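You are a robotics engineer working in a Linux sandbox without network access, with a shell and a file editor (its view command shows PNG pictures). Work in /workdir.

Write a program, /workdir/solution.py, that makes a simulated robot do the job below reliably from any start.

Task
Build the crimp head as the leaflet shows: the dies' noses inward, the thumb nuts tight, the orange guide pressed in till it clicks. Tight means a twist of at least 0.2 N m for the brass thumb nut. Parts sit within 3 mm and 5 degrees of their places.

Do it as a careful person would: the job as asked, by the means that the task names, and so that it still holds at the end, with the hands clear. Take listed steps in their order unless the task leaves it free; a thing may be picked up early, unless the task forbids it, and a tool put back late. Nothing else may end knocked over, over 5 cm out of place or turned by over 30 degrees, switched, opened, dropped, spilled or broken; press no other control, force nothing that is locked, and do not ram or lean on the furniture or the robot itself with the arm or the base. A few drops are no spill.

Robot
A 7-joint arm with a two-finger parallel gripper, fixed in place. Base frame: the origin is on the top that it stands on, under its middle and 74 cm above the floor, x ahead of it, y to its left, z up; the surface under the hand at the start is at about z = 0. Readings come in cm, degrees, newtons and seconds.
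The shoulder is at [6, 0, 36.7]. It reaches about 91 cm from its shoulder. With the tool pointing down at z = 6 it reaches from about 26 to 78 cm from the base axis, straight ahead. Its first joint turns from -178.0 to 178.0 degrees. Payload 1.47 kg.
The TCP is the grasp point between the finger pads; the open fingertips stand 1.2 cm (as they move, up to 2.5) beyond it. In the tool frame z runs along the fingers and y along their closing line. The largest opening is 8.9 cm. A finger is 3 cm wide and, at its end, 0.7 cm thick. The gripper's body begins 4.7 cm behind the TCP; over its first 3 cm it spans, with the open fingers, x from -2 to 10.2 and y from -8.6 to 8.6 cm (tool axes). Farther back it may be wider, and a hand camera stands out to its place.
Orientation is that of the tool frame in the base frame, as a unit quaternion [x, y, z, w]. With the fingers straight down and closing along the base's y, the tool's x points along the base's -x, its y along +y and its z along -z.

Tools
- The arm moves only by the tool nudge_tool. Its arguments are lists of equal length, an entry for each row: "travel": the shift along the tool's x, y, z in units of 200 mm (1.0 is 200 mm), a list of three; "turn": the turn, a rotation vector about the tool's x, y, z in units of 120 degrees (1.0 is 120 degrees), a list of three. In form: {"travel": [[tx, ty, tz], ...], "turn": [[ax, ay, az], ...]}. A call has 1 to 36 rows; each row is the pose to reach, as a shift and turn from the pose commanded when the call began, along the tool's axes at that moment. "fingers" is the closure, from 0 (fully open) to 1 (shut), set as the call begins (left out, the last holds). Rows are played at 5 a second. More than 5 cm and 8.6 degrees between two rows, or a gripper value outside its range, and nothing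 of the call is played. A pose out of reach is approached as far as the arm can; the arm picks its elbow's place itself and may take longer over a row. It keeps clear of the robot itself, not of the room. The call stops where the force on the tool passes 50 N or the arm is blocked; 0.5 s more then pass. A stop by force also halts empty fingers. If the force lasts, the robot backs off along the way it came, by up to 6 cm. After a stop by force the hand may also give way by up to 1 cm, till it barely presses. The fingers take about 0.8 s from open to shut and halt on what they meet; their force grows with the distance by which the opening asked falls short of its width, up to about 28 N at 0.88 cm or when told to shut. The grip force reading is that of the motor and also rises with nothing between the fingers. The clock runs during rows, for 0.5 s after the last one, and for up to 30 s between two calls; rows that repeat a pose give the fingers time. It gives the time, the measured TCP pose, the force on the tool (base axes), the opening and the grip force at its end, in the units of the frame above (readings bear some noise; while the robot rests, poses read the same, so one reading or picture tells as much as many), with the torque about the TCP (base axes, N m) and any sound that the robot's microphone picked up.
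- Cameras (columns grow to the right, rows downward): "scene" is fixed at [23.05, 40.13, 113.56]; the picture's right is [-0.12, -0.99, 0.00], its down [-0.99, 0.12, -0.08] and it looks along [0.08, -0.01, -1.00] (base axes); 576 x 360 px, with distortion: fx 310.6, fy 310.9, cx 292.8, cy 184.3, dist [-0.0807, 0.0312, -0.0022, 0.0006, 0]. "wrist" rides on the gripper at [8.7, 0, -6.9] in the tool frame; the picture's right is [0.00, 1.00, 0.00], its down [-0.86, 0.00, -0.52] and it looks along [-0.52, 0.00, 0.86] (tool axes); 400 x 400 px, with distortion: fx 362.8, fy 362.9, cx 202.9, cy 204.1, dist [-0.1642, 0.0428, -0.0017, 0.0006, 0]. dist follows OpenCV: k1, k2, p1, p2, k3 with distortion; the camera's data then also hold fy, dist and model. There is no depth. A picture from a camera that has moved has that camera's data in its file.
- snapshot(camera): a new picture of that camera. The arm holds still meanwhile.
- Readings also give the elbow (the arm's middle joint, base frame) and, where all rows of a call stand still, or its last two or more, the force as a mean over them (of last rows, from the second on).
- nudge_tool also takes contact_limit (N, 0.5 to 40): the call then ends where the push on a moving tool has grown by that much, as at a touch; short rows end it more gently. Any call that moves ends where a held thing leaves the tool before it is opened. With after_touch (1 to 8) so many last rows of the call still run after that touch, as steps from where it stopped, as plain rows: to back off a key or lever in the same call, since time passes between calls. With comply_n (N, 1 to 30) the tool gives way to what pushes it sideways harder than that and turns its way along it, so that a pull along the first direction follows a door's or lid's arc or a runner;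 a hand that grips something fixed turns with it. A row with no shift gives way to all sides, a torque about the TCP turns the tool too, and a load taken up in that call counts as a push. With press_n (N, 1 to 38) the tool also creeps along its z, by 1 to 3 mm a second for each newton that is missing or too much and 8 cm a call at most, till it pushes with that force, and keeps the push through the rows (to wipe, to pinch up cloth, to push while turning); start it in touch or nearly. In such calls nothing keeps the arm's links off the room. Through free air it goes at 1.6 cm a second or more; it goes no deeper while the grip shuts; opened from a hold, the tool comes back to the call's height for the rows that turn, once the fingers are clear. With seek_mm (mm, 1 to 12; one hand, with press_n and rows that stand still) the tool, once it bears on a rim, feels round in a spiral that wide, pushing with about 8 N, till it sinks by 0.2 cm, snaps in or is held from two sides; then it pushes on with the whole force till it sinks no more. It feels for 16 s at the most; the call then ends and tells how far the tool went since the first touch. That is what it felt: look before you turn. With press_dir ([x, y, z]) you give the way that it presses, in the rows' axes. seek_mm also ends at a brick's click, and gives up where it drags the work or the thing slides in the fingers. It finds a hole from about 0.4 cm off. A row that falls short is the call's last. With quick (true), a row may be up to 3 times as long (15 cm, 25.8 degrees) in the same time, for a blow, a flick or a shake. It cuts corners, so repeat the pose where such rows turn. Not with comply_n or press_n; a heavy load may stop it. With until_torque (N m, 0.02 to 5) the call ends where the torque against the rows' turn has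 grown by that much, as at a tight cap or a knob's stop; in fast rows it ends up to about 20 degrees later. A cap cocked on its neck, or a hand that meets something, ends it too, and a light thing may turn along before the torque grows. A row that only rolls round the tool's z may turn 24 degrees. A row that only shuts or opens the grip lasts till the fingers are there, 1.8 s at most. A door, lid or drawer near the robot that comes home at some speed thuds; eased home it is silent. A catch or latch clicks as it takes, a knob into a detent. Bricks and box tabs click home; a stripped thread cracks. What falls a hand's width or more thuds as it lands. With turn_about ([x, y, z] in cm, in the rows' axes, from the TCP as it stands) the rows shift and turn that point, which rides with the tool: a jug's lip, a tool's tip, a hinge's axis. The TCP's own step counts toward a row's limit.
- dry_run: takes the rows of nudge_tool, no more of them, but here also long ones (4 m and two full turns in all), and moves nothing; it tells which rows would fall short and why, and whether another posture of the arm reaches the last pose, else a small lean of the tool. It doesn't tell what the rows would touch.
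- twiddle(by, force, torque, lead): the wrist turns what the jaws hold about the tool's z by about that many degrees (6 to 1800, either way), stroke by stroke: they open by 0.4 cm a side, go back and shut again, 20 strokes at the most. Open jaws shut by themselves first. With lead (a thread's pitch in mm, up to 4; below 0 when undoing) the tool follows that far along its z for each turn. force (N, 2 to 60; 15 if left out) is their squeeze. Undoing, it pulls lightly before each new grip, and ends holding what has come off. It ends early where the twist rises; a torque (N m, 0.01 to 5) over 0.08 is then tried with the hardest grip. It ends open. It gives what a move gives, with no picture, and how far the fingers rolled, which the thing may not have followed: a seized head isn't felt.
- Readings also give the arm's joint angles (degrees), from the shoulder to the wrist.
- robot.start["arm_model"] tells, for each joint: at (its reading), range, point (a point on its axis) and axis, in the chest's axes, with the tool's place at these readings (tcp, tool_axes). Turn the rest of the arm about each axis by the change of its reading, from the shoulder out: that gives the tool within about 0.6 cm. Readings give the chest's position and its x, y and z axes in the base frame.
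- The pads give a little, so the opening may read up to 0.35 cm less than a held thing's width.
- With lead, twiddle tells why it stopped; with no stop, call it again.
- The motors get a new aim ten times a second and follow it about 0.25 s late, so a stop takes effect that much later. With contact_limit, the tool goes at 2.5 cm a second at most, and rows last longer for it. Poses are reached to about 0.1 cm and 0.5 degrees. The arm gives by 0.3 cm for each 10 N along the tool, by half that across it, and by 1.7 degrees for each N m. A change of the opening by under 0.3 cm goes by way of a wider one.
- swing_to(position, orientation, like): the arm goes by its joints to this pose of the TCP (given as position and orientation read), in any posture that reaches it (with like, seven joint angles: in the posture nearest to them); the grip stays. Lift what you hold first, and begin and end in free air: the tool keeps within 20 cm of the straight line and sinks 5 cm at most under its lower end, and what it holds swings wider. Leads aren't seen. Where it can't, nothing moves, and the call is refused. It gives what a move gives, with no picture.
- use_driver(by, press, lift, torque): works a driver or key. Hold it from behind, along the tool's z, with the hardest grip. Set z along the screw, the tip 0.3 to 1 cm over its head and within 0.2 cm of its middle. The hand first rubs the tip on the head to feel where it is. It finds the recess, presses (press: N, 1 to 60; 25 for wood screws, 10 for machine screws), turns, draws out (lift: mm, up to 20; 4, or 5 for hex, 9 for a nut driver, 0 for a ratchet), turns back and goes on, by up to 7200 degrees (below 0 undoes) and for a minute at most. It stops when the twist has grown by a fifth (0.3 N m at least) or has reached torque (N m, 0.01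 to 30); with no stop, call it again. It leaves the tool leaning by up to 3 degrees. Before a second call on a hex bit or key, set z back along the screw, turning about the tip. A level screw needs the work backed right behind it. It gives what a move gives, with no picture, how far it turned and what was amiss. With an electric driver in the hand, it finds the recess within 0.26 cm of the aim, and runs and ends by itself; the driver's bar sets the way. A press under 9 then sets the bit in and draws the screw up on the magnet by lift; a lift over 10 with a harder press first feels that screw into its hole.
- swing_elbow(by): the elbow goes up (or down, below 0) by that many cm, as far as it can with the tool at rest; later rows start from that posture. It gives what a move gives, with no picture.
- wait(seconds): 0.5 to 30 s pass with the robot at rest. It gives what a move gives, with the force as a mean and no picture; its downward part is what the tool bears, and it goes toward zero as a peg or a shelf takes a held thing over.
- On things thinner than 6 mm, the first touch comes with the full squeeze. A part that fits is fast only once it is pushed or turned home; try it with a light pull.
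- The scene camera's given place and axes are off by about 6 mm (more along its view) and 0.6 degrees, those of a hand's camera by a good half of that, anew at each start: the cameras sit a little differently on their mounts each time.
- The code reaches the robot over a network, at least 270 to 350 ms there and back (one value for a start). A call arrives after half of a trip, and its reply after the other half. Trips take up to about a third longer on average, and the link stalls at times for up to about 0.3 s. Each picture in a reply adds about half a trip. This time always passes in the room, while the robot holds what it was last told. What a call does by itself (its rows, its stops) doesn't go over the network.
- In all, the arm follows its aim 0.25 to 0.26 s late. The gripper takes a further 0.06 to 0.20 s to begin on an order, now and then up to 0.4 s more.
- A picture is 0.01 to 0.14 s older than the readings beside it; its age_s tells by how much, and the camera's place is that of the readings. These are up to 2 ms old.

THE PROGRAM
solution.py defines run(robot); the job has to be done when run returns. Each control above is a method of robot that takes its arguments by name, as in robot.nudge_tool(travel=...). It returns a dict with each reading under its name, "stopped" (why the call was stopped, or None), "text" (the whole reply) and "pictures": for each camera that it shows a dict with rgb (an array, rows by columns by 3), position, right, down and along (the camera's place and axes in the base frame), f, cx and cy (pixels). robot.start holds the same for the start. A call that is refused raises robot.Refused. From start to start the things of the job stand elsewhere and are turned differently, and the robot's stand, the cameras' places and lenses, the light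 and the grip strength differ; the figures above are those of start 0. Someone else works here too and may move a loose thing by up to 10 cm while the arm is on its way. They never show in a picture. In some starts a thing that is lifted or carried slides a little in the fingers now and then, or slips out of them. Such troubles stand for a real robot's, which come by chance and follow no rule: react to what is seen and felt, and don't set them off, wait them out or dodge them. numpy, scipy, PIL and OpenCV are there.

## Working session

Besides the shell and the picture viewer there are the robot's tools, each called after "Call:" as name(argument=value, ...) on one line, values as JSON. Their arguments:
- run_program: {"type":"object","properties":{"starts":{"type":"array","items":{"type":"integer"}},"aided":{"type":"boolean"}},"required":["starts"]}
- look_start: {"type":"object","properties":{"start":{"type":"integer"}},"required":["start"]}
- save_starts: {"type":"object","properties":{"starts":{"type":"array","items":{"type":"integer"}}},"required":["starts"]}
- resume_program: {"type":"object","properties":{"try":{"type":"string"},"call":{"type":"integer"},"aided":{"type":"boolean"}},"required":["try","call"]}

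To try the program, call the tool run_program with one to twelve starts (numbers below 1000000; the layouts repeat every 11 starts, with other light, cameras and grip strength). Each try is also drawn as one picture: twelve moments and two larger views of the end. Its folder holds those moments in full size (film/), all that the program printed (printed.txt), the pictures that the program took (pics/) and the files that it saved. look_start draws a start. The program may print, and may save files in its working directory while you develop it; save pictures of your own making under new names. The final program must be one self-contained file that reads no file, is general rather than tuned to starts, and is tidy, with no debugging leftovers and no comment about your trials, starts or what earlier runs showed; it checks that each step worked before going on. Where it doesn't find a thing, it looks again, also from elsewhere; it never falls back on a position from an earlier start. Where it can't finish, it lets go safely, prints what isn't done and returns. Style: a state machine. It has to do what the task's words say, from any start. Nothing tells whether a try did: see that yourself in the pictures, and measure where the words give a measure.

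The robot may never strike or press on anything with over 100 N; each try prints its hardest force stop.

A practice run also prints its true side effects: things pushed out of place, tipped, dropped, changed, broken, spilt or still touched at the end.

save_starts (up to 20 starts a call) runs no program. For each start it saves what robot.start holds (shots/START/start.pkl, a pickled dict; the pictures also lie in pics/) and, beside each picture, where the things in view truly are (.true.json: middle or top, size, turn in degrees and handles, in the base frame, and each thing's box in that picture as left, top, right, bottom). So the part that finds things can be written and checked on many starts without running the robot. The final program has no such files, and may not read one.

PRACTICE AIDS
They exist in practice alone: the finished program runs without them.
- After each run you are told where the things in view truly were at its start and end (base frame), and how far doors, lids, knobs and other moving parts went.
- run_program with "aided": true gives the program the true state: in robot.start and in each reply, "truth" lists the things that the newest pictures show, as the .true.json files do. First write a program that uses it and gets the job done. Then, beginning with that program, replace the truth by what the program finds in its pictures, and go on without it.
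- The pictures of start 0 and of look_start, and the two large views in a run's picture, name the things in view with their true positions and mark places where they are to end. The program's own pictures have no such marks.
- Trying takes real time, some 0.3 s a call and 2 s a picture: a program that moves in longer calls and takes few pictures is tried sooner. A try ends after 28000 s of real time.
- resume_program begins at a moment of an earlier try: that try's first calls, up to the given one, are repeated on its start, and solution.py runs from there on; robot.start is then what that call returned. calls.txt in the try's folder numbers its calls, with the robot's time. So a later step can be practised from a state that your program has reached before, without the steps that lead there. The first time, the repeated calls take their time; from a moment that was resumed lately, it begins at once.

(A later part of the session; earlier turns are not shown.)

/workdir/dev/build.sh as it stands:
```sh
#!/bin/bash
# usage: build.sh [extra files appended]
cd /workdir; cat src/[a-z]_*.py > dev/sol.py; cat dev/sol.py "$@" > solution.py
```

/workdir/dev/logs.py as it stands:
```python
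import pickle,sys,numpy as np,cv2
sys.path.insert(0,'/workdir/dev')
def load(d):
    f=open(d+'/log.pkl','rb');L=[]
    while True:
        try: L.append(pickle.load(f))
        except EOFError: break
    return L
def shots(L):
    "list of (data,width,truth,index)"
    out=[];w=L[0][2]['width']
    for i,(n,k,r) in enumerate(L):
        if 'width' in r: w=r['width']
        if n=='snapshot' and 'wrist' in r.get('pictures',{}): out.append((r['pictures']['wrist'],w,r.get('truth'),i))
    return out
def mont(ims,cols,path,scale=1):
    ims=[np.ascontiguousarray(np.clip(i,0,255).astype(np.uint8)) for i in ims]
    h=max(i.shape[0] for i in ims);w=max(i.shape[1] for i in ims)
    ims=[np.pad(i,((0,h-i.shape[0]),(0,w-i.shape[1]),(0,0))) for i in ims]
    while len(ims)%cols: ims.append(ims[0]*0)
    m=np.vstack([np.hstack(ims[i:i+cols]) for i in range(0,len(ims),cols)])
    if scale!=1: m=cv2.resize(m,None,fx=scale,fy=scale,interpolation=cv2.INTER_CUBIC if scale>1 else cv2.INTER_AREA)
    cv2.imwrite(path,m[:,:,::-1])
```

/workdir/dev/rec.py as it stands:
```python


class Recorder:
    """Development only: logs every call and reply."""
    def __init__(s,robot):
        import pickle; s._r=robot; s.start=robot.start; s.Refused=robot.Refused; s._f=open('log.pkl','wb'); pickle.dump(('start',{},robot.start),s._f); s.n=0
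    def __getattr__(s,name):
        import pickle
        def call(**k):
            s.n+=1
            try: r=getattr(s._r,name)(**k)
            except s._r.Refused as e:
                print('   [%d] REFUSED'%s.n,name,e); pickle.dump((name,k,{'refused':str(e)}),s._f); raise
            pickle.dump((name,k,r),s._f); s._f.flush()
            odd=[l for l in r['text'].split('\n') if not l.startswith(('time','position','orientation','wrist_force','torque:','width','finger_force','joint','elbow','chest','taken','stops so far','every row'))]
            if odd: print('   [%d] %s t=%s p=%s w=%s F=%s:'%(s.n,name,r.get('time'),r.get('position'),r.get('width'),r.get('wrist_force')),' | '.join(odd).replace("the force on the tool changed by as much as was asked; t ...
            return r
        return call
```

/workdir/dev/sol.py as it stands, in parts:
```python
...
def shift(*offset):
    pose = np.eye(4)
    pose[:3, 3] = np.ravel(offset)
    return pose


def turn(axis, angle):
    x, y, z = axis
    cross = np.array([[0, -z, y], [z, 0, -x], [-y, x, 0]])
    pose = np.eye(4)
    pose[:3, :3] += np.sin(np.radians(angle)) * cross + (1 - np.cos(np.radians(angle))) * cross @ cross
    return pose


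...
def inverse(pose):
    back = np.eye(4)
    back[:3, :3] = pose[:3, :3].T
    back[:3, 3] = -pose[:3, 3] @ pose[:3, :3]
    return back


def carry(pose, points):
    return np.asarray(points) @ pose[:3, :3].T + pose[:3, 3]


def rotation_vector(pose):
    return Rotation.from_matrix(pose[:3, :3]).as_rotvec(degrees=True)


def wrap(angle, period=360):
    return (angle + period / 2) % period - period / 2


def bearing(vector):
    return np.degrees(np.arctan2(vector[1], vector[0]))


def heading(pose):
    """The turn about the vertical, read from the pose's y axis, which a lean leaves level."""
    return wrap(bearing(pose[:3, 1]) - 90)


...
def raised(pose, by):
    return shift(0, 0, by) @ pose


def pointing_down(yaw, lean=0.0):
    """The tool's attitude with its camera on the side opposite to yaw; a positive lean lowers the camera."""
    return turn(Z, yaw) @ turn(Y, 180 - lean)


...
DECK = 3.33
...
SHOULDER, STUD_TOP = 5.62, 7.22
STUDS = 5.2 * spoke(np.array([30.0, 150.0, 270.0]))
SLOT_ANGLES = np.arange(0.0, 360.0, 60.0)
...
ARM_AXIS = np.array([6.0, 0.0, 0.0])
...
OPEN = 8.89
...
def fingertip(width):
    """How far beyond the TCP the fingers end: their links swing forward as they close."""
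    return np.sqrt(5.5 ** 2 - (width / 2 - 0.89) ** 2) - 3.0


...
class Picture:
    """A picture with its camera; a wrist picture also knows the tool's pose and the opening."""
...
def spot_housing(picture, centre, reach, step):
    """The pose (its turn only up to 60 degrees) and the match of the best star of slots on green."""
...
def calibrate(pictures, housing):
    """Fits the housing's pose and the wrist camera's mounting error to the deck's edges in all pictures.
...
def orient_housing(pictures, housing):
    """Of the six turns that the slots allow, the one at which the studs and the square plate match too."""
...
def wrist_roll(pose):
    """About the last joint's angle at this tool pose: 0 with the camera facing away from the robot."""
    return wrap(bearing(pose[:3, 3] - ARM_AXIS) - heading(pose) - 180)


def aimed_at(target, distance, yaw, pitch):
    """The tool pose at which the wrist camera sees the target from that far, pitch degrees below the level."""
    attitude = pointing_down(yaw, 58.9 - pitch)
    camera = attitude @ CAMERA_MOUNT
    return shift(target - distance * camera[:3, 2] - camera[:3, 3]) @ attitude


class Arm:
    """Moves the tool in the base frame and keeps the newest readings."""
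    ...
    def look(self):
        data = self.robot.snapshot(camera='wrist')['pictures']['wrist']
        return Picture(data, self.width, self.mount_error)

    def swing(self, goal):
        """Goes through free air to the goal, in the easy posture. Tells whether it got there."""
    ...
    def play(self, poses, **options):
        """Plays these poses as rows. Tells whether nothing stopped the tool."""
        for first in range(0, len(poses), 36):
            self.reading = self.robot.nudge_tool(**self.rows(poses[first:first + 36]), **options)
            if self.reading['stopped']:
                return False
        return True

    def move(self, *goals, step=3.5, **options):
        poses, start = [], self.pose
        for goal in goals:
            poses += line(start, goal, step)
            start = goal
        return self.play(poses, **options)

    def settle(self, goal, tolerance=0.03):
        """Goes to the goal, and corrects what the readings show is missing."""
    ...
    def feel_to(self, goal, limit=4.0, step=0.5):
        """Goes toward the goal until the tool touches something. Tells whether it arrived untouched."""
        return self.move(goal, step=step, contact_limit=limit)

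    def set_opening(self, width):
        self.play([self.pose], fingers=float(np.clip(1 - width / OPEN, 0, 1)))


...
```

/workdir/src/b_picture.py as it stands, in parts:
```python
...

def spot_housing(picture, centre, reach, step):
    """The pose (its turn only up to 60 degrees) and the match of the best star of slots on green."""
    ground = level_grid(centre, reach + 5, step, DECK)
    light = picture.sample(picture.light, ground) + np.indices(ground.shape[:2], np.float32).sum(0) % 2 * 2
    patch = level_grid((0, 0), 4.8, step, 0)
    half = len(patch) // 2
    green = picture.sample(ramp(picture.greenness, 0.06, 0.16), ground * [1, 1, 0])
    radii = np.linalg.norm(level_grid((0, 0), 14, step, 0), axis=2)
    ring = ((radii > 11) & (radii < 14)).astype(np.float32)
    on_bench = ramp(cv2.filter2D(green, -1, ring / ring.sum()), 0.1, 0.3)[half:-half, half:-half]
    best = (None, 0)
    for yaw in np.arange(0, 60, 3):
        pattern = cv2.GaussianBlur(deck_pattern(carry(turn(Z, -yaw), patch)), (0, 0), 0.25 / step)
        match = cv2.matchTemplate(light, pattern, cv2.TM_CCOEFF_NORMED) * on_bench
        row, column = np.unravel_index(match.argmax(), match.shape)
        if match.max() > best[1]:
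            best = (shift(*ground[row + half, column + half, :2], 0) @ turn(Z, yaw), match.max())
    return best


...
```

```bash
cd /workdir; cat > dev/ex4.py <<'EOF'


def run(robot):
    np.set_printoptions(precision=2,suppress=True)
    robot=Recorder(robot);arm=Arm(robot)
    things=list(robot.start['truth'])
    scene=Picture(robot.start['pictures']['scene'])
    h,m=spot_housing(scene,(35,10),50,.3)
    arm.move(raised(arm.pose,max(0,36-arm.pose[2,3])))
    az=bearing(h[:3,3]-ARM_AXIS)
    arm.swing(aimed_at(h[:3,3],46,az+180,72))
    p=arm.look();h,m=spot_housing(p,h[:2,3],25,.2)
    az=bearing(h[:3,3]-ARM_AXIS);P=[];B=[]
    for dy,d,e in [(180,21,83),(90,19,59),(-80,21,48),(-150,30,66)]:
        arm.swing(aimed_at(h[:3,3]+DECK*Z,d,az+dy,e));P.append(arm.look());B.append(arm.pose[:3,3]-P[-1].tool[:3,3])
        if len(P)==1: h,m=spot_housing(P[0],h[:2,3],3,.1)
    h,e,sh=calibrate(P,h);h=orient_housing(P,h);print('CAL',h[:3,3],heading(h),e[:3,3],rotation_vector(e),sh,np.mean(B,0))
    arm.mount_error=e;arm.bias=np.mean(B,0)
    import pickle;pickle.dump((h,e,arm.bias),open('cal.pkl','wb'))
    z0=h[2,3]
    def say(*a): print(robot.n,*a,'p',arm.pose[:3,3],'w',arm.width,'F',arm.reading['wrist_force'],'T',arm.reading['torque'],'g',arm.reading['finger_force'])
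    def fetch(t,yaw,width,tipz,back=0,lean=0,opening=None):
        c=np.array(t['centre'],float);c[2]=z0
        part=shift(c)@turn(Z,t['yaw'])
        if 'die' in t['name']: part=part@shift(.42,0,0)
        g=shift(carry(part,[back,0,tipz]))@pointing_down(yaw,lean)@shift(0,0,-fingertip(width))
        assert arm.swing(raised(g,10))
        arm.set_opening(opening or width+1.5)
        arm.move(raised(g,3.5));arm.look()
        arm.feel_to(g);arm.settle(g)
        arm.set_opening(0);say('gripped',t['name']);arm.look()
        grip=inverse(arm.pose)@part
        arm.move(raised(g,4));arm.look()
        return grip
    def place(grip,goal,depth,**k):
        tool=goal@inverse(grip)
        arm.move(raised(arm.pose,16-arm.pose[2,3]),raised(tool,16-tool[2,3]),raised(tool,depth+.6))
        arm.settle(raised(tool,depth+.6));arm.look()
        arm.feel_to(raised(tool,-.6),step=.25);say('touch at',(arm.pose@grip)[2,3]-z0);arm.look()
        return tool
    def release(width):
        arm.set_opening(width);say('opened');arm.look()
        arm.move(raised(arm.pose,3),step=1);arm.look();arm.move(raised(arm.pose,8))
    def get(n): return [t for t in things if n in t['name']]
    def azi(t): return bearing(np.array(t['centre'])-ARM_AXIS)
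    t=get('bush')[0]
    grip=fetch(t,azi(t)+180,2.0,1.4)
    pose=arm.pose@grip
    place(grip,h@shift(0,0,2.2)@turn(Z,heading(pose)-heading(h)),1.2);release(2.6)
    free=list(SLOT_ANGLES)
    for t in get('die'):
        flip=min((0,180),key=lambda f:abs(wrap(azi(t)-t['yaw']-f-180)))
        lean=0
        if np.hypot(t['centre'][0]-6,t['centre'][1])>70: lean=-5
        grip=fetch(t,t['yaw']+flip,1.2,2.15,back=.45,lean=lean)
        a=min(free,key=lambda a:abs(wrist_roll(h@turn(Z,a)@shift(2.95,0,2.2)@inverse(grip))));free.remove(a)
        print('slot',a,'flip',flip)
        place(grip,h@turn(Z,a)@shift(2.95,0,2.2),1.2);release(1.6)
    arm.swing(aimed_at(h[:3,3]+DECK*Z,21,az+180,83));arm.look()
    t=get('cover')[0]
    arm.swing(aimed_at(np.array(t['centre']),24,azi(t)+180,80));arm.set_opening(OPEN);arm.look()
    fetch(t,azi(t)+180,2.8,.8)
EOF
dev/build.sh dev/rec.py dev/ex4.py
```

```text
(no output)
```

Call:
run_program(starts=[11], aided=true)

```text
start 11: the program ran to its end; ended at 263 s after 208 calls; force stops 1, the hardest at 50 N; side effects: ch cover is still touched; picture: runs/008_start11/film.png
truly, at the start (base frame, cm): brass nest bush middle [9.2, 46.9, 1.2], turned -53.0 degrees; crimp die middle [59.1, 43.0, 1.7], turned -167.0 degrees; crimp die middle [31.7, 42.3, 1.7], turned 179.0 degrees; crimp die middle [66.9, 39.5, 1.7], turned -27.0 degrees; crimp die middle [44.0, 41.6, 1.7], turned 104.0 degrees; crimp die middle [37.4, 39.6, 1.7], turned -161.0 degrees; crimp die middle [23.4, 16.9, 1.7], turned 21.0 degrees; blue head cover middle [10.1, 30.3, 1.1], turned 174.0 degrees; brass thumb nut middle [63.6, 19.7, 0.8], turned -109.0 degrees; brass thumb nut middle [22.1, 22.6, 0.8], turned -112.0 degrees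; brass thumb nut middle [19.5, 42.7, 0.8], turned 86.0 degrees; orange sleeve guide middle [20.7, 34.2, 1.2], turned -44.0 degrees
truly, at the end (base frame, cm): brass nest bush middle [15.5, 36.7, 1.0], turned -166.0 degrees; crimp die middle [29.1, 26.3, 5.1], turned -153.0 degrees; crimp die middle [31.3, 25.1, 5.0], turned -91.0 degrees; crimp die middle [61.2, 37.6, 1.7], turned -21.0 degrees; crimp die middle [30.6, 40.2, 1.7], turned -79.0 degrees; crimp die middle [22.7, 33.1, 1.8], turned -106.0 degrees; crimp die middle [33.5, 26.3, 5.1], turned -32.0 degrees; blue head cover middle [10.2, 30.2, 5.2], turned 174.0 degrees; brass thumb nut middle [63.6, 19.7, 0.8], turned -109.0 degrees; brass thumb nut middle [22.1, 22.6, 0.8], turned -112.0 degrees; brass thumb nut middle [19.5, 42.7, 0.8], turned 86.0 degrees; orange sleeve guide middle [19.5, 35.9, 1.1], turned -84.0 degrees
 p [43.77 42.39  4.66] w 1.21 F [-0.3, -0.1, 0.4] T [0.0, 0.04, -0.03] g 28.2
slot 240.0 flip 180
   [132] nudge_tool t=172.8 p=[31.65, 31.0, 8.08] w=1.21 F=[-0.6, -0.2, 1.0]: stopped in row 5: touch
132 touch at 3.39911427394797 p [31.58 30.98  8.06] w 1.21 F [-0.6, -0.2, 1.0] T [-0.02, 0.05, -0.02] g 27.7
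   [134] nudge_tool t=174.7 p=[31.62, 30.9, 8.09] w=1.64 F=[-0.3, -0.1, 0.0]: mean force: [-0.03, 0.01, 0.2]
134 opened p [31.55 30.88  8.07] w 1.64 F [-0.3, -0.1, 0.0] T [-0.04, 0.02, -0.01] g 0.1
   [140] nudge_tool t=182.2 p=[36.68, 39.32, 14.71] w=2.74 F=[0.0, 0.3, -0.2]: mean force: [0.25, 0.15, 0.07]
   [148] nudge_tool t=192.4 p=[36.68, 39.33, 4.66] w=1.21 F=[-1.0, 0.9, 0.4]: mean force: [-0.01, 0.04, -0.27]
148 gripped crimp die p [36.61 39.31  4.64] w 1.21 F [-1.0, 0.9, 0.4] T [0.03, 0.02, -0.02] g 27.9
slot 300.0 flip 0
   [158] nudge_tool t=205.0 p=[28.65, 29.41, 7.89] w=1.21 F=[-0.9, 1.1, -0.1]: stopped in row 6: touch
158 touch at 3.230821167458764 p [28.58 29.39  7.87] w 1.21 F [-0.9, 1.1, -0.1] T [0.03, 0.02, 0.03] g 28.2
   [160] nudge_tool t=206.8 p=[28.64, 29.4, 7.88] w=1.64 F=[0.1, -0.3, 0.0]: mean force: [0.01, 0.12, 0.07]
160 opened p [28.57 29.38  7.86] w 1.64 F [0.1, -0.3, 0.0] T [0.02, -0.02, 0.0] g 0.0
   [166] nudge_tool t=213.9 p=[24.24, 17.26, 14.71] w=2.76 F=[-0.4, -0.1, -0.3]: mean force: [-0.18, 0.08, -0.36]
   [174] nudge_tool t=224.1 p=[24.33, 17.2, 4.67] w=1.21 F=[-0.5, 0.7, -1.1]: mean force: [-0.14, 0.3, 0.31]
174 gripped crimp die p [24.26 17.18  4.65] w 1.21 F [-0.5, 0.7, -1.1] T [0.03, 0.03, -0.02] g 28.4
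slot 120.0 flip 180
   [184] nudge_tool t=236.6 p=[34.45, 25.73, 8.07] w=1.21 F=[0.5, 0.5, 0.5]: stopped in row 4: touch
184 touch at 3.399237624000878 p [34.38 25.71  8.05] w 1.21 F [0.5, 0.5, 0.5] T [0.01, 0.01, 0.02] g 28.1
   [186] nudge_tool t=238.2 p=[34.36, 25.73, 8.08] w=1.63 F=[0.1, -0.1, -0.2]: mean force: [0.09, 0.08, 0.04]
186 opened p [34.29 25.71  8.06] w 1.63 F [0.1, -0.1, -0.2] T [0.03, 0.0, -0.03] g 0.1
   [193] REFUSED swing_to it found no way there; nothing moved
   [194] nudge_tool t=247.2 p=[29.55, 25.99, 14.35] w=8.88 F=[0.0, -0.4, -0.3]: mean force: [-0.02, 0.03, 0.1]
   [197] nudge_tool t=250.9 p=[10.16, 30.3, 13.31] w=4.36 F=[-0.2, -0.6, 0.5]: mean force: [-0.12, -0.17, -0.02]
   [205] nudge_tool t=260.9 p=[10.18, 30.33, 3.34] w=2.79 F=[-0.5, 1.3, 0.3]: mean force: [-0.07, 0.23, 0.74]
205 gripped blue head cover p [10.11 30.31  3.32] w 2.79 F [-0.5, 1.3, 0.3] T [-0.06, -0.02, 0.01] g 27.9
```

```bash
cd /workdir; head -40 runs/008_start11/printed.txt | cut -c1-220
```

```text
CAL [31.41 27.54  0.02] -152.22444657060998 [-0.01 -0.23  0.04] [-0.68  0.17  0.17] 0.22395833333333334 [0.07 0.02 0.02]
   [13] nudge_tool t=23.4 p=[9.26, 46.92, 13.93] w=3.47 F=[-0.4, 0.5, -0.1]: mean force: [0.05, 0.17, -0.06]
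   [21] nudge_tool t=33.8 p=[9.27, 46.9, 3.91] w=1.96 F=[0.5, 0.6, 0.0]: mean force: [-0.09, 0.02, 0.07]
21 gripped brass nest bush p [ 9.2  46.88  3.89] w 1.96 F [0.5, 0.6, 0.0] T [-0.01, -0.01, -0.03] g 27.5
   [25] nudge_tool t=38.7 p=[25.09, 33.0, 15.97] w=0.0 F=[2.6, -2.7, -0.1]: heard: thud | stopped in row 11: the held thing left the tool; the commanded pose is now the measured one
   [26] nudge_tool t=40.4 p=[29.81, 28.93, 9.46] w=0.15 F=[-0.4, 0.1, 0.4]: stopped in row 5: the force on the tool passed its limit at 50 N (the readings are from after the stop); the commanded pose is now the measured 
   [28] nudge_tool t=42.1 p=[29.78, 28.96, 9.49] w=0.0 F=[0.0, 0.2, 1.5]: stopped in row 2: touch
28 touch at 5.580077852476882 p [29.71 28.94  9.47] w 0.0 F [0.0, 0.2, 1.5] T [-0.01, 0.0, -0.03] g 0.0
   [30] nudge_tool t=43.9 p=[29.78, 28.96, 9.48] w=2.61 F=[-0.5, -0.2, -0.3]: mean force: [-1.26, 0.08, 0.92]
30 opened p [29.71 28.94  9.46] w 2.61 F [-0.5, -0.2, -0.3] T [-0.01, 0.06, 0.01] g 0.0
   [36] nudge_tool t=51.5 p=[58.34, 42.81, 14.63] w=2.71 F=[0.2, -0.7, 0.4]: mean force: [-0.1, -0.15, -0.08]
   [44] nudge_tool t=61.9 p=[58.4, 42.81, 4.69] w=1.22 F=[0.6, -0.5, 0.5]: mean force: [0.03, -0.16, -0.14]
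44 gripped crimp die p [58.33 42.79  4.67] w 1.22 F [0.6, -0.5, 0.5] T [-0.01, -0.04, 0.03] g 27.8
slot 0.0 flip 0
   [54] nudge_tool t=75.0 p=[28.52, 25.97, 8.1] w=1.22 F=[0.6, -2.0, -0.2]: stopped in row 5: touch
54 touch at 3.409018904231975 p [28.45 25.95  8.08] w 1.22 F [0.6, -2.0, -0.2] T [-0.1, 0.04, -0.02] g 27.5
   [56] nudge_tool t=76.7 p=[28.65, 26.09, 8.09] w=1.56 F=[-0.1, 0.2, 0.3]: mean force: [-0.24, -1.17, 0.17]
56 opened p [28.58 26.07  8.07] w 1.56 F [-0.1, 0.2, 0.3] T [-0.01, 0.02, 0.03] g 0.1
   [62] nudge_tool t=83.5 p=[30.95, 42.31, 14.69] w=2.77 F=[-0.4, 0.5, 0.3]: mean force: [0.19, -0.01, 0.21]
   [70] nudge_tool t=93.7 p=[30.95, 42.36, 4.75] w=1.23 F=[-0.6, 0.3, -0.3]: mean force: [0.17, 0.06, 0.07]
70 gripped crimp die p [30.88 42.34  4.73] w 1.23 F [-0.6, 0.3, -0.3] T [0.02, -0.01, 0.0] g 27.8
slot 60.0 flip 0
   [80] nudge_tool t=107.1 p=[31.31, 24.24, 8.11] w=1.23 F=[-0.4, 0.4, 0.9]: stopped in row 4: touch
80 touch at 3.3583082231130676 p [31.24 24.22  8.09] w 1.23 F [-0.4, 0.4, 0.9] T [0.03, 0.03, 0.06] g 27.6
   [82] nudge_tool t=108.8 p=[31.3, 24.23, 8.11] w=1.56 F=[-0.3, 0.0, 0.0]: mean force: [0.17, 0.01, -0.01]
82 opened p [31.23 24.21  8.09] w 1.56 F [-0.3, 0.0, 0.0] T [-0.04, 0.01, -0.04] g 0.2
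   [88] nudge_tool t=117.0 p=[67.58, 39.21, 14.66] w=2.74 F=[0.0, 0.0, 0.3]: mean force: [-0.14, -0.07, 0.14]
   [96] nudge_tool t=127.5 p=[67.54, 39.25, 4.64] w=1.21 F=[0.0, -0.2, 0.3]: mean force: [0.09, 0.16, -0.14]
96 gripped crimp die p [67.47 39.23  4.62] w 1.21 F [0.0, -0.2, 0.3] T [0.01, 0.01, 0.0] g 28.2
slot 180.0 flip 180
   [100] nudge_tool t=132.5 p=[47.26, 33.17, 15.93] w=0.01 F=[-0.3, 1.1, 0.1]: heard: thud | stopped in row 11: the held thing left the tool; the commanded pose is now the measured one
106 touch at 1.6805851595864258 p [34.21 29.02  6.3 ] w 0.01 F [0.3, -0.6, 0.8] T [0.03, 0.01, 0.02] g 23.0
   [108] nudge_tool t=143.1 p=[34.26, 29.05, 6.32] w=1.57 F=[-0.5, 0.0, -0.4]: mean force: [0.02, 0.32, -0.18]
108 opened p [34.19 29.03  6.3 ] w 1.57 F [-0.5, 0.0, -0.4] T [0.03, -0.01, 0.03] g 0.1
   [114] nudge_tool t=150.4 p=[43.84, 42.49, 14.66] w=2.68 F=[-0.1, 0.3, 0.4]: mean force: [0.14, -0.14, -0.24]
   [122] nudge_tool t=160.8 p=[43.84, 42.41, 4.68] w=1.21 F=[-0.3, -0.1, 0.4]: mean force: [-0.01, 0.31, 0.42]
122 gripped crimp die p [43.77 42.39  4.66] w 1.21 F [-0.3, -0.1, 0.4] T [0.0, 0.04, -0.03] g 28.2
slot 240.0 flip 180
   [132] nudge_tool t=172.8 p=[31.65, 31.0, 8.08] w=1.21 F=[-0.6, -0.2, 1.0]: stopped in row 5: touch
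132 touch at 3.39911427394797 p [31.58 30.98  8.06] w 1.21 F [-0.6, -0.2, 1.0] T [-0.02, 0.05, -0.02] g 27.7
```

View /workdir/runs/008_start11/film.png

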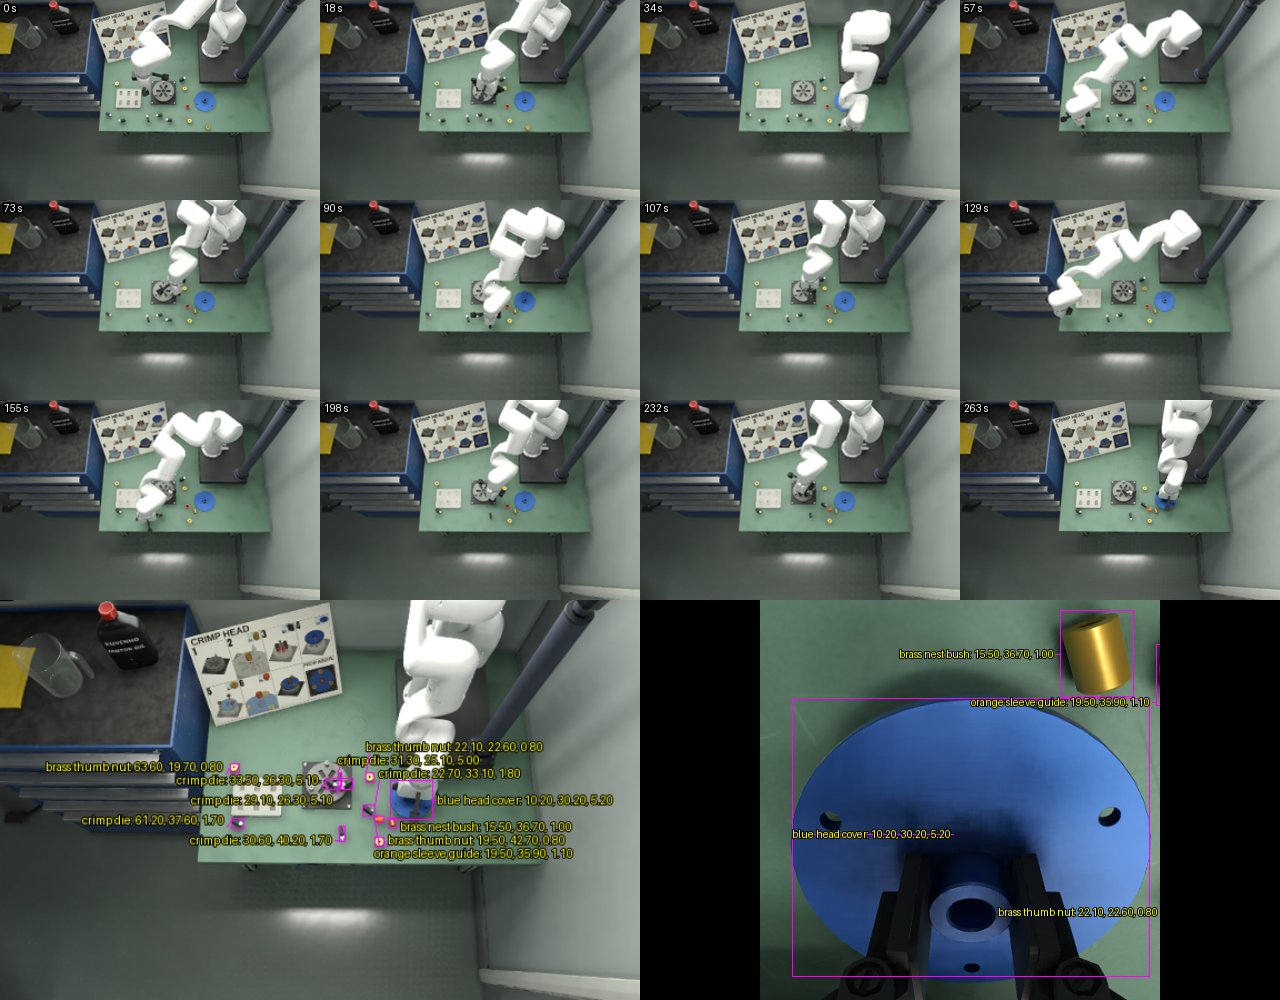

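```bash
cd /workdir; python3 -c "
import sys;sys.path.insert(0,'dev')
from logs import *
L=load('runs/008_start11')
S=shots(L)
print([i for d,w,t,i in S])
sel=[s for s in S if s[3] in (15,22,24,38,45,47,53,97,99,199,206,208)]
mont([d['rgb'] for d,w,t,i in sel],4,'view/a.png')
for i in (23,25,98,100):
    n,k,r=L[i];print(i,n,len(k['travel']),np.round(np.array(k['travel'])*20,1).tolist(),np.round(np.array(k['turn'])[:,2]*120).tolist());print(r['text'])
"; sed -n 20,32p runs/008_start11/calls.txt | cut -c1-200
```

```text
[3, 5, 7, 9, 11, 15, 22, 24, 27, 29, 31, 33, 38, 45, 47, 53, 55, 57, 59, 64, 71, 73, 79, 81, 83, 85, 90, 97, 99, 105, 107, 109, 111, 116, 123, 125, 131, 133, 135, 137, 142, 149, 151, 157, 159, 161, 163, 168, 175, 177, 183, 185, 187, 189, 192, 195, 199, 206, 208]
23 nudge_tool 2 [[0.0, -0.0, -2.0], [0.0, -0.0, -4.0]] [0.0, 0.0]
time: 35.4
position: [9.27, 46.85, 7.92]
orientation: [0.73, 0.683, 0.0, 0.0]
wrist_force: [-0.2, -0.5, 0.1]
torque: [0.0, 0.03, -0.01]
width: 1.96
finger_force: 28.2
joint angles: [83.5, 27.0, 2.3, 128.2, -2.5, 24.8, 1.6]
elbow: [7.84, 17.86, 60.2]
joints allow a turn about the tool's z of: [210.0, -220.0]
chest position: [-0.01, 0.0, 36.7]
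chest axes: [[1.0, 0.0, 0.0], [0.0, 1.0, 0.0], [0.0, 0.0, 1.0]]
25 nudge_tool 15 [[0.0, 0.0, -2.7], [0.0, 0.0, -5.4], [0.0, 0.0, -8.1], [-2.0, 2.6, -8.1], [-4.0, 5.2, -8.1], [-5.9, 7.8, -8.1], [-7.9, 10.4, -8.1], [-9.9, 13.0, -8.1], [-11.9, 15.6, -8.1], [-13.8, 18.2, -8.1], [-15.8, 20.8, -8.1], [-17.8, 23.4, -8.1], [-17.8, 23.4, -5.4], [-17.8, 23.4, -2.7], [-17.8, 23.4, 0.0]] [-0.0, -0.0, -0.0, -0.0, -0.0, -0.0, -0.0, -0.0, -0.0, -0.0, -0.0, -0.0, -0.0, -0.0, -0.0]
time: 38.7
position: [25.09, 33.0, 15.97]
orientation: [0.736, 0.677, 0.003, 0.0]
wrist_force: [2.6, -2.7, -0.1]
torque: [0.14, 0.26, 0.02]
width: 0.0
finger_force: 23.0
joint angles: [64.4, 1.4, -4.4, 147.3, 0.1, 31.0, -25.2]
elbow: [8.63, 5.42, 66.07]
joints allow a turn about the tool's z of: [200.0, -150.0]
chest position: [0.0, -0.01, 36.7]
chest axes: [[1.0, -0.0003, -0.0001], [0.0003, 1.0, 0.0001], [0.0001, -0.0001, 1.0]]
heard: thud
stopped in row 11: the held thing left the tool; the commanded pose is now the measured one
98 nudge_tool 2 [[0.2, 0.0, -2.0], [0.4, 0.0, -4.0]] [0.0, 0.0]
time: 129.2
position: [67.57, 39.22, 8.7]
orientation: [0.972, -0.232, 0.042, 0.013]
wrist_force: [-0.1, 0.8, -1.5]
torque: [-0.01, -0.01, 0.0]
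width: 1.21
finger_force: 28.0
joint angles: [34.1, 76.9, -1.0, 34.5, -3.8, 66.5, 62.3]
elbow: [30.62, 16.71, 38.13]
joints allow a turn about the tool's z of: [120.0, -240.0]
chest position: [-0.01, 0.0, 36.7]
chest axes: [[1.0, 0.0, 0.0], [0.0, 1.0, 0.0], [0.0, 0.0, 1.0]]
stops so far: 1, the hardest at 50 N
100 nudge_tool 16 [[0.2, 0.0, -2.4], [0.4, 0.0, -4.9], [0.6, 0.0, -7.3], [-1.9, 2.5, -7.5], [-4.4, 4.9, -7.7], [-6.9, 7.3, -7.9], [-9.4, 9.7, -8.1], [-11.9, 12.1, -8.3], [-14.4, 14.5, -8.5], [-16.9, 16.9, -8.7], [-19.4, 19.3, -8.9], [-21.9, 21.7, -9.1], [-24.4, 24.2, -9.4], [-24.6, 24.1, -6.9], [-24.8, 24.1, -4.5], [-25.0, 24.1, -2.0]] [0.0, 0.0, 0.0, -5.0, -11.0, -16.0, -22.0, -27.0, -33.0, -38.0, -44.0, -49.0, -55.0, -55.0, -55.0, -55.0]
time: 132.5
position: [47.26, 33.17, 15.93]
orientation: [0.997, 0.055, 0.047, -0.005]
wrist_force: [-0.3, 1.1, 0.1]
torque: [-0.09, -0.08, 0.02]
width: 0.01
finger_force: 22.6
joint angles: [33.0, 22.4, 6.7, 119.1, -9.3, 34.3, 40.2]
elbow: [18.99, 9.16, 61.32]
joints allow a turn about the tool's z of: [180.0, -250.0]
chest position: [-0.03, -0.01, 36.7]
chest axes: [[1.0, 0.0001, 0.0], [-0.0001, 1.0, 0.0], [0.0, 0.0, 1.0]]
heard: thud
stops so far: 1, the hardest at 50 N
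stopped in row 11: the held thing left the tool; the commanded pose is now the measured one
20 32.2 s nudge_tool
21 33.8 s nudge_tool
22 34.0 s snapshot
23 35.4 s nudge_tool
24 35.7 s snapshot
25 38.7 s nudge_tool
26 40.4 s nudge_tool
27 40.7 s snapshot
28 42.1 s nudge_tool
29 42.3 s snapshot
30 43.9 s nudge_tool
31 44.1 s snapshot
32 45.7 s nudge_tool
```

View /workdir/view/a.png

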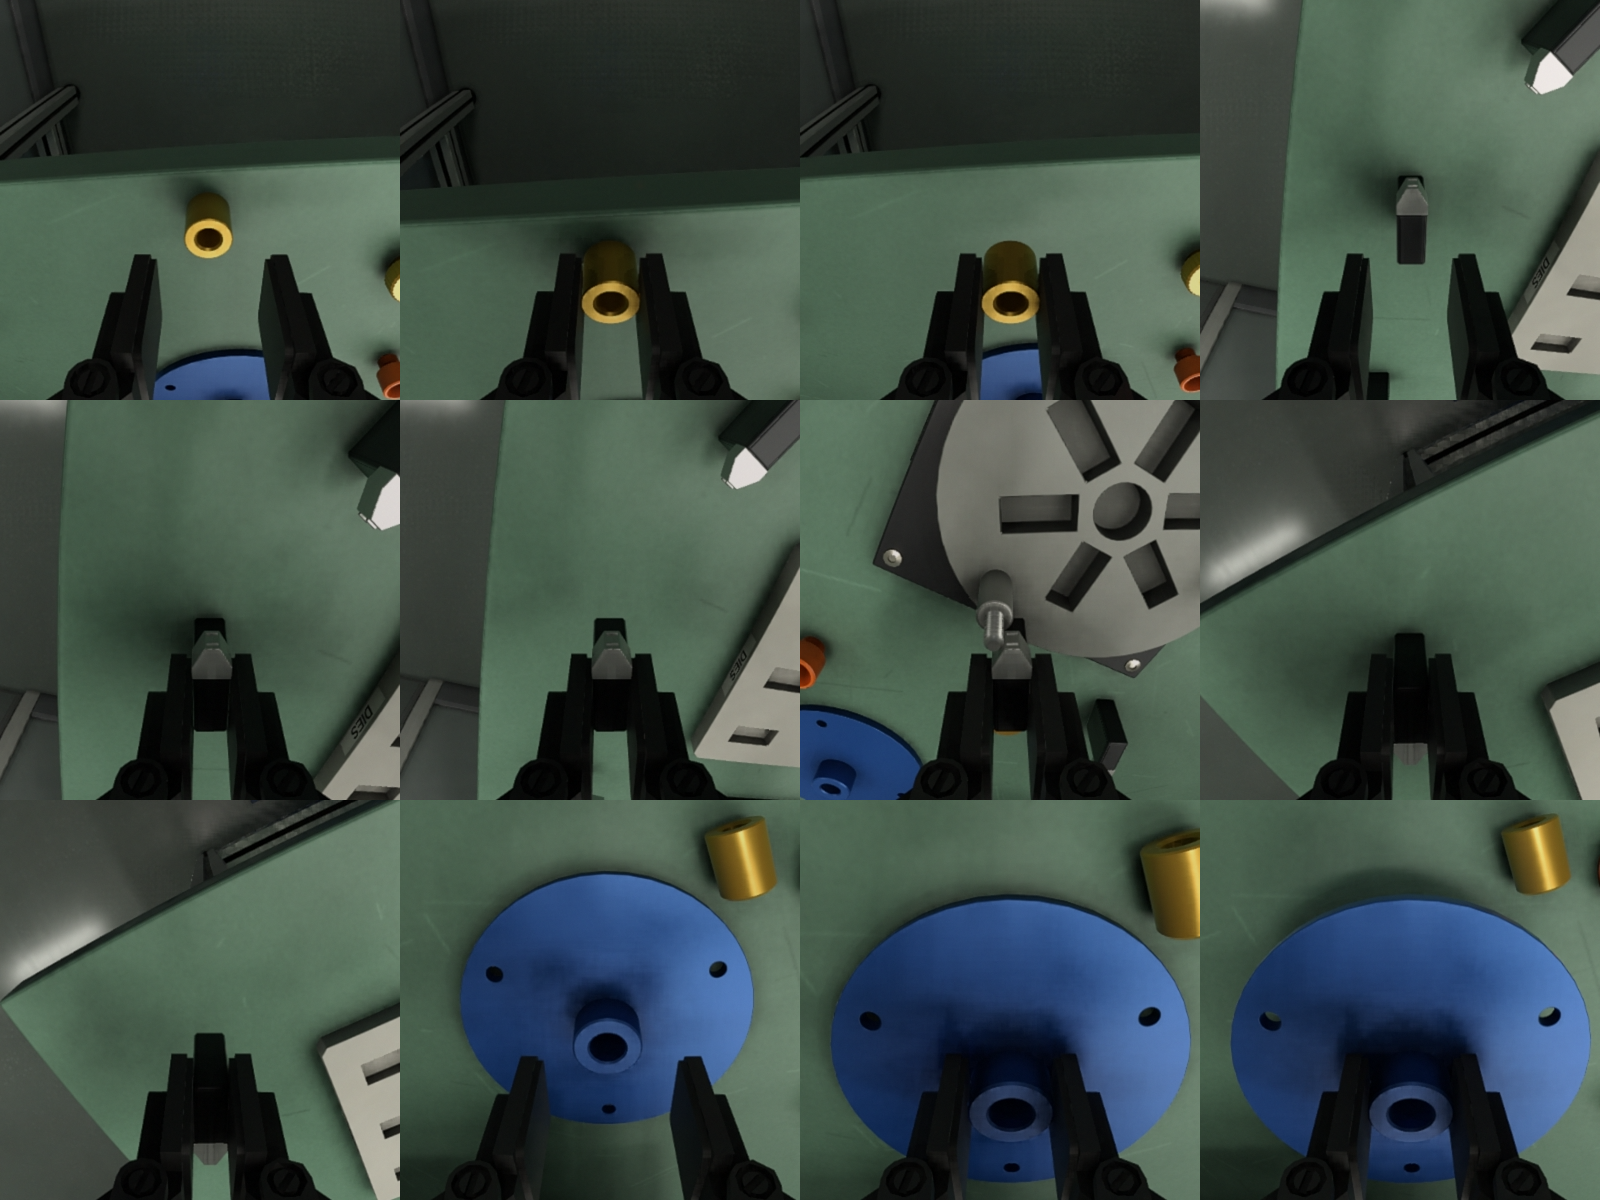

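```bash
cd /workdir; python3 - <<'EOF'
import re
s=open('src/b_picture.py').read()
s=s.replace('''def spot_housing(picture, centre, reach, step):''','''def spot_housing(picture, centre, reach, step, on_green=True):''')
s=s.replace('''[half:-half, half:-half]
''','''[half:-half, half:-half] if on_green else 1
''')
open('src/b_picture.py','w').write(s)
s=open('dev/ex4.py').read()
s=s.replace("3,.1)","3,.1,False)")
s=s.replace('''        arm.move(raised(arm.pose,16-arm.pose[2,3]),raised(tool,16-tool[2,3]),raised(tool,depth+.6))
''','''        H=max(14,tool[2,3]+depth+1)
        if not arm.move(raised(arm.pose,H-arm.pose[2,3]),raised(tool,H-tool[2,3]),raised(tool,depth+.6)): say('LOST');return
''')
s=s.replace('''    fetch(t,azi(t)+180,2.8,.8)
''','''    grip=fetch(t,azi(t)+180,2.8,.8)
    a=min((60,180,300),key=lambda a:abs(wrist_roll(h@turn(Z,a)@inverse(grip))))
    place(grip,h@turn(Z,a)@shift(0,0,SHOULDER),1.7);release(4)
    for t,s in zip(get('nut'),STUDS):
        grip=fetch(t,azi(t)+180,2.6,.4)
        goal=shift(carry(h,s+SHOULDER*Z+.5*Z))@turn(Z,az+180-heading(inverse(grip)))
        place(grip,goal,1.2)
        for i in range(2):
            arm.reading=robot.twiddle(by=1440,lead=1,torque=.3);say('tw');arm.look()
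        release(4)
    t=get('guide')[0]
    grip=fetch(t,azi(t)+180,2.2,1.2)
    place(grip,h@shift(0,0,SHOULDER+2.15-1)@turn(Z,heading(arm.pose@grip)-heading(h)),1.2)
    for f in (10,20,30):
        arm.play([arm.pose]*10,press_n=f);say('press',f,(arm.pose@grip)[2,3]-z0);arm.look()
    release(4)
    arm.swing(aimed_at(h[:3,3]+DECK*Z,25,az+180,50));arm.look()
''')
open('dev/ex4.py','w').write(s)
s=open('dev/rec.py').read()
s=s.replace("'every row'","'every row','mean force'")
open('dev/rec.py','w').write(s)
EOF
dev/build.sh dev/rec.py dev/ex4.py
```

```text
(no output)
```

Call:
run_program(starts=[22], aided=true)

```text
start 22: the program ran to its end; ended at 651 s after 347 calls; force stops 0; side effects: none; picture: runs/009_start22/film.png
truly, at the start (base frame, cm): brass nest bush middle [9.3, 46.9, 1.2], turned -53.0 degrees; crimp die middle [59.1, 43.0, 1.7], turned -167.0 degrees; crimp die middle [31.7, 42.3, 1.7], turned 179.0 degrees; crimp die middle [66.9, 39.5, 1.7], turned -27.0 degrees; crimp die middle [44.0, 41.6, 1.7], turned 104.0 degrees; crimp die middle [37.4, 39.6, 1.7], turned -161.0 degrees; crimp die middle [23.4, 16.9, 1.7], turned 21.0 degrees; blue head cover middle [10.1, 30.3, 1.1], turned 174.0 degrees; brass thumb nut middle [63.6, 19.7, 0.8], turned -109.0 degrees; brass thumb nut middle [22.1, 22.6, 0.8], turned -112.0 degrees; brass thumb nut middle [19.5, 42.7, 0.8], turned 85.0 degrees; orange sleeve guide middle [20.7, 34.2, 1.2], turned -44.0 degrees
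truly, at the end (base frame, cm): blue head cover middle [35.1, 25.0, 6.8], turned 180.0 degrees; brass thumb nut middle [59.5, 21.6, 1.3], turned -82.0 degrees; brass thumb nut middle [31.5, 26.8, 7.2], turned -105.0 degrees; brass thumb nut middle [35.0, 19.8, 7.2], turned -155.0 degrees; orange sleeve guide middle [35.1, 25.0, 8.1], turned -44.0 degrees; leaflet middle [53.1, -9.7, 13.3], turned -164.0 degrees
pened p [39.36 27.27  9.79] w 4.02 F [0.6, 0.0, -0.5] T [-0.02, -0.03, 0.02] g 0.1
264 gripped brass thumb nut p [22.05 22.62  2.9 ] w 2.47 F [-0.5, 0.1, 0.0] T [0.0, -0.01, -0.03] g 28.2
   [274] nudge_tool t=401.0 p=[30.44, 27.58, 9.97] w=2.47 F=[1.0, -3.2, -1.0]: stopped in row 5: touch
274 touch at 7.060149420133039 p [30.52 27.63  9.96] w 2.47 F [1.0, -3.2, -1.0] T [-0.1, -0.02, 0.0] g 28.2
   [276] twiddle t=433.3 p=[30.98, 27.29, 10.62] w=0.02 F=[-0.5, -0.1, -0.1]: fingers rolled: 370.0 | strokes: 3 | stopped: the grip shut on nothing
276 tw p [31.06 27.34 10.61] w 0.02 F [-0.5, -0.1, -0.1] T [0.02, -0.02, -0.03] g 22.8
   [278] twiddle t=436.2 p=[30.98, 27.29, 10.62] w=0.02 F=[-0.4, -0.4, -0.3]: fingers rolled: 0.0 | strokes: 0 | stopped: the jaws are shut, and hold nothing
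278 tw p [31.06 27.34 10.61] w 0.02 F [-0.4, -0.4, -0.3] T [-0.01, 0.0, 0.01] g 22.0
280 opened p [31.06 27.34 10.6 ] w 4.01 F [0.0, 0.5, 0.1] T [0.0, 0.01, -0.01] g 0.0
294 gripped brass thumb nut p [19.58 42.72  2.99] w 2.47 F [0.2, 0.2, -0.1] T [0.01, 0.0, -0.04] g 27.2
   [303] nudge_tool t=469.3 p=[35.02, 19.75, 10.0] w=2.47 F=[-2.3, 1.4, -1.0]: stopped in row 5: touch
303 touch at 6.999814599653764 p [35.1  19.8   9.99] w 2.47 F [-2.3, 1.4, -1.0] T [0.05, 0.03, 0.0] g 28.2
   [305] twiddle t=533.2 p=[34.95, 19.77, 9.76] w=3.79 F=[0.6, -1.0, -0.5]: fingers rolled: 1110.0 | strokes: 7
305 tw p [35.03 19.82  9.75] w 3.79 F [0.6, -1.0, -0.5] T [0.0, 0.01, -0.03] g 0.0
   [307] twiddle t=594.5 p=[35.03, 19.78, 9.59] w=3.79 F=[0.4, 0.2, 0.1]: fingers rolled: 900.0 | strokes: 6
307 tw p [35.11 19.83  9.58] w 3.79 F [0.4, 0.2, 0.1] T [0.03, -0.03, 0.01] g 0.0
309 opened p [35.11 19.83  9.57] w 4.03 F [0.7, 1.1, 0.0] T [-0.04, -0.02, -0.01] g 0.0
323 gripped orange sleeve guide p [20.68 34.13  3.74] w 2.18 F [0.2, 0.0, 0.4] T [0.0, 0.02, -0.01] g 27.8
   [333] nudge_tool t=631.5 p=[35.02, 24.89, 10.65] w=2.18 F=[-1.3, 0.3, 0.2]: heard: snap | stopped in row 9: touch
333 touch at 6.8999878727065465 p [35.1  24.94 10.64] w 2.18 F [-1.3, 0.3, 0.2] T [0.0, -0.04, 0.02] g 27.9
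335 press 10 6.889987872706545 p [35.1  24.95 10.63] w 2.18 F [-3.4, -2.1, 10.3] T [-0.04, 0.02, 0.01] g 27.8
337 press 20 6.880102425664077 p [35.1  24.95 10.62] w 2.18 F [-6.7, -5.0, 17.0] T [-0.13, 0.16, 0.06] g 28.1
339 press 30 6.660343419664006 p [35.14 25.02 10.4 ] w 2.18 F [-9.9, -5.3, 27.0] T [-0.15, 0.16, -0.03] g 27.8
341 opened p [35.14 24.99 10.4 ] w 3.98 F [0.3, 0.4, 0.8] T [-0.03, 0.01, 0.01] g 0.0
```

```bash
cd /workdir; grep -v gripped runs/009_start22/printed.txt | head -42 | cut -c1-170; python3 -c "
import sys;sys.path.insert(0,'dev')
from logs import *
L=load('runs/009_start22')
S=shots(L)
print([i for d,w,t,i in S])
sel=[s for s in S if s[3]>=195]
print([s[3] for s in sel])
mont([cv2.putText(d['rgb'].copy(),str(i),(5,25),0,1,(255,255,0),2) for d,w,t,i in sel],8,'view/a.png',.6)
"
```

```text
CAL [35.06 25.01  0.03] -0.19204878707546413 [ 0.28  0.15 -0.63] [0.24 0.35 0.12] 0.9614583333333333 [-0.08 -0.05  0.01]
   [31] nudge_tool t=50.1 p=[35.03, 24.97, 6.16] w=1.95 F=[0.3, -1.0, 0.5]: stopped in row 9: touch
31 touch at 2.229796701856156 p [35.11 25.02  6.15] w 1.95 F [0.3, -1.0, 0.5] T [-0.05, -0.01, 0.01] g 28.2
33 opened p [35.09 24.91  6.14] w 2.58 F [0.1, 0.2, -0.5] T [0.04, 0.0, 0.03] g 0.0
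slot 240.0 flip 0
   [57] nudge_tool t=87.0 p=[33.27, 22.1, 6.87] w=1.2 F=[0.8, -0.5, 0.6]: stopped in row 10: touch
57 touch at 2.2100983637407663 p [33.35 22.15  6.86] w 1.2 F [0.8, -0.5, 0.6] T [0.02, -0.04, -0.02] g 27.8
59 opened p [33.19 22.07  6.83] w 1.62 F [-1.2, 0.1, -0.8] T [0.05, 0.05, -0.01] g 0.1
slot 180.0 flip 0
   [83] nudge_tool t=121.5 p=[31.67, 25.01, 7.87] w=1.2 F=[0.7, -0.6, 0.4]: stopped in row 6: touch
83 touch at 3.2419910232588287 p [31.75 25.06  7.86] w 1.2 F [0.7, -0.6, 0.4] T [-0.01, 0.03, -0.01] g 27.8
85 opened p [31.63 24.99  7.86] w 1.64 F [-0.5, 0.0, 0.0] T [-0.01, -0.03, 0.02] g 0.1
slot 60.0 flip 180
   [109] nudge_tool t=157.7 p=[36.52, 27.7, 8.05] w=1.19 F=[0.5, -0.7, 0.7]: stopped in row 5: touch
109 touch at 3.330036924438216 p [36.6  27.75  8.04] w 1.19 F [0.5, -0.7, 0.7] T [0.0, -0.02, -0.01] g 27.9
111 opened p [36.55 27.87  8.05] w 1.56 F [0.3, -0.8, -0.5] T [0.0, -0.01, 0.0] g 0.1
slot 0.0 flip 180
   [135] nudge_tool t=193.4 p=[38.33, 24.93, 7.96] w=1.2 F=[0.0, -1.6, -0.4]: stopped in row 5: touch
135 touch at 3.2399110223334042 p [38.41 24.98  7.95] w 1.2 F [0.0, -1.6, -0.4] T [0.0, 0.0, 0.01] g 27.9
137 opened p [38.51 24.96  7.96] w 1.6 F [-0.3, -0.1, 0.4] T [0.04, 0.01, 0.04] g 0.0
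slot 300.0 flip 0
   [161] nudge_tool t=228.8 p=[36.61, 22.07, 7.88] w=1.2 F=[-0.2, -0.4, -1.5]: stopped in row 5: touch
161 touch at 3.2078007434210325 p [36.69 22.12  7.87] w 1.2 F [-0.2, -0.4, -1.5] T [0.01, 0.05, 0.01] g 27.8
163 opened p [36.71 22.14  7.87] w 1.65 F [-1.0, -0.2, 0.1] T [-0.02, -0.01, -0.01] g 0.1
slot 120.0 flip 180
   [187] nudge_tool t=265.7 p=[33.34, 27.95, 8.1] w=1.2 F=[1.0, -0.1, -0.2]: stopped in row 5: touch
187 touch at 3.3698153574925835 p [33.42 28.    8.09] w 1.2 F [1.0, -0.1, -0.2] T [0.02, 0.0, 0.01] g 28.0
189 opened p [33.33 28.    8.07] w 1.64 F [0.5, -0.4, 0.6] T [0.0, 0.01, -0.01] g 0.0
   [218] nudge_tool t=307.3 p=[34.96, 25.05, 10.35] w=2.8 F=[-0.4, -1.2, -0.8]: stopped in row 5: touch
218 touch at 7.06000888680688 p [35.04 25.1  10.34] w 2.8 F [-0.4, -1.2, -0.8] T [-0.04, 0.06, 0.03] g 28.0
220 opened p [35.04 25.09 10.34] w 3.93 F [0.3, -0.2, 0.9] T [0.02, 0.0, 0.03] g 0.0
   [244] nudge_tool t=342.7 p=[39.58, 27.61, 10.02] w=2.49 F=[-1.2, 1.4, -0.9]: stopped in row 6: touch
244 touch at 7.0800986302234215 p [39.66 27.66 10.01] w 2.49 F [-1.2, 1.4, -0.9] T [0.02, 0.06, 0.01] g 28.1
   [246] twiddle t=364.5 p=[39.28, 27.22, 9.8] w=0.0 F=[-1.0, 0.0, -0.2]: fingers rolled: 200.0 | strokes: 2 | stopped: the grip shut on nothing
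246 tw p [39.36 27.27  9.79] w 0.0 F [-1.0, 0.0, -0.2] T [0.0, -0.01, 0.02] g 22.7
   [248] twiddle t=367.4 p=[39.28, 27.22, 9.8] w=0.0 F=[-0.1, -0.5, 0.7]: fingers rolled: 0.0 | strokes: 0 | stopped: the jaws are shut, and hold nothing
248 tw p [39.36 27.27  9.79] w 0.0 F [-0.1, -0.5, 0.7] T [0.06, 0.0, 0.0] g 23.0
250 opened p [39.36 27.27  9.79] w 4.02 F [0.6, 0.0, -0.5] T [-0.02, -0.03, 0.02] g 0.1
   [274] nudge_tool t=401.0 p=[30.44, 27.58, 9.97] w=2.47 F=[1.0, -3.2, -1.0]: stopped in row 5: touch
274 touch at 7.060149420133039 p [30.52 27.63  9.96] w 2.47 F [1.0, -3.2, -1.0] T [-0.1, -0.02, 0.0] g 28.2
   [276] twiddle t=433.3 p=[30.98, 27.29, 10.62] w=0.02 F=[-0.5, -0.1, -0.1]: fingers rolled: 370.0 | strokes: 3 | stopped: the grip shut on nothing
276 tw p [31.06 27.34 10.61] w 0.02 F [-0.5, -0.1, -0.1] T [0.02, -0.02, -0.03] g 22.8
[3, 5, 7, 9, 11, 15, 22, 24, 30, 32, 34, 36, 41, 48, 50, 56, 58, 60, 62, 67, 74, 76, 82, 84, 86, 88, 93, 100, 102, 108, 110, 112, 114, 119, 126, 128, 134, 136, 138, 140, 145, 152, 154, 160, 162, 164, 166, 171, 178, 180, 186, 188, 190, 192, 195, 198, 202, 209, 211, 217, 219, 221, 223, 228, 235, 237, 243, 245, 247, 249, 251, 253, 258, 265, 267, 273, 275, 277, 279, 281, 283, 288, 295, 297, 302, 304, 306, 308, 310, 312, 317, 324, 326, 332, 334, 336, 338, 340, 342, 344, 347]
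[195, 198, 202, 209, 211, 217, 219, 221, 223, 228, 235, 237, 243, 245, 247, 249, 251, 253, 258, 265, 267, 273, 275, 277, 279, 281, 283, 288, 295, 297, 302, 304, 306, 308, 310, 312, 317, 324, 326, 332, 334, 336, 338, 340, 342, 344, 347]
```

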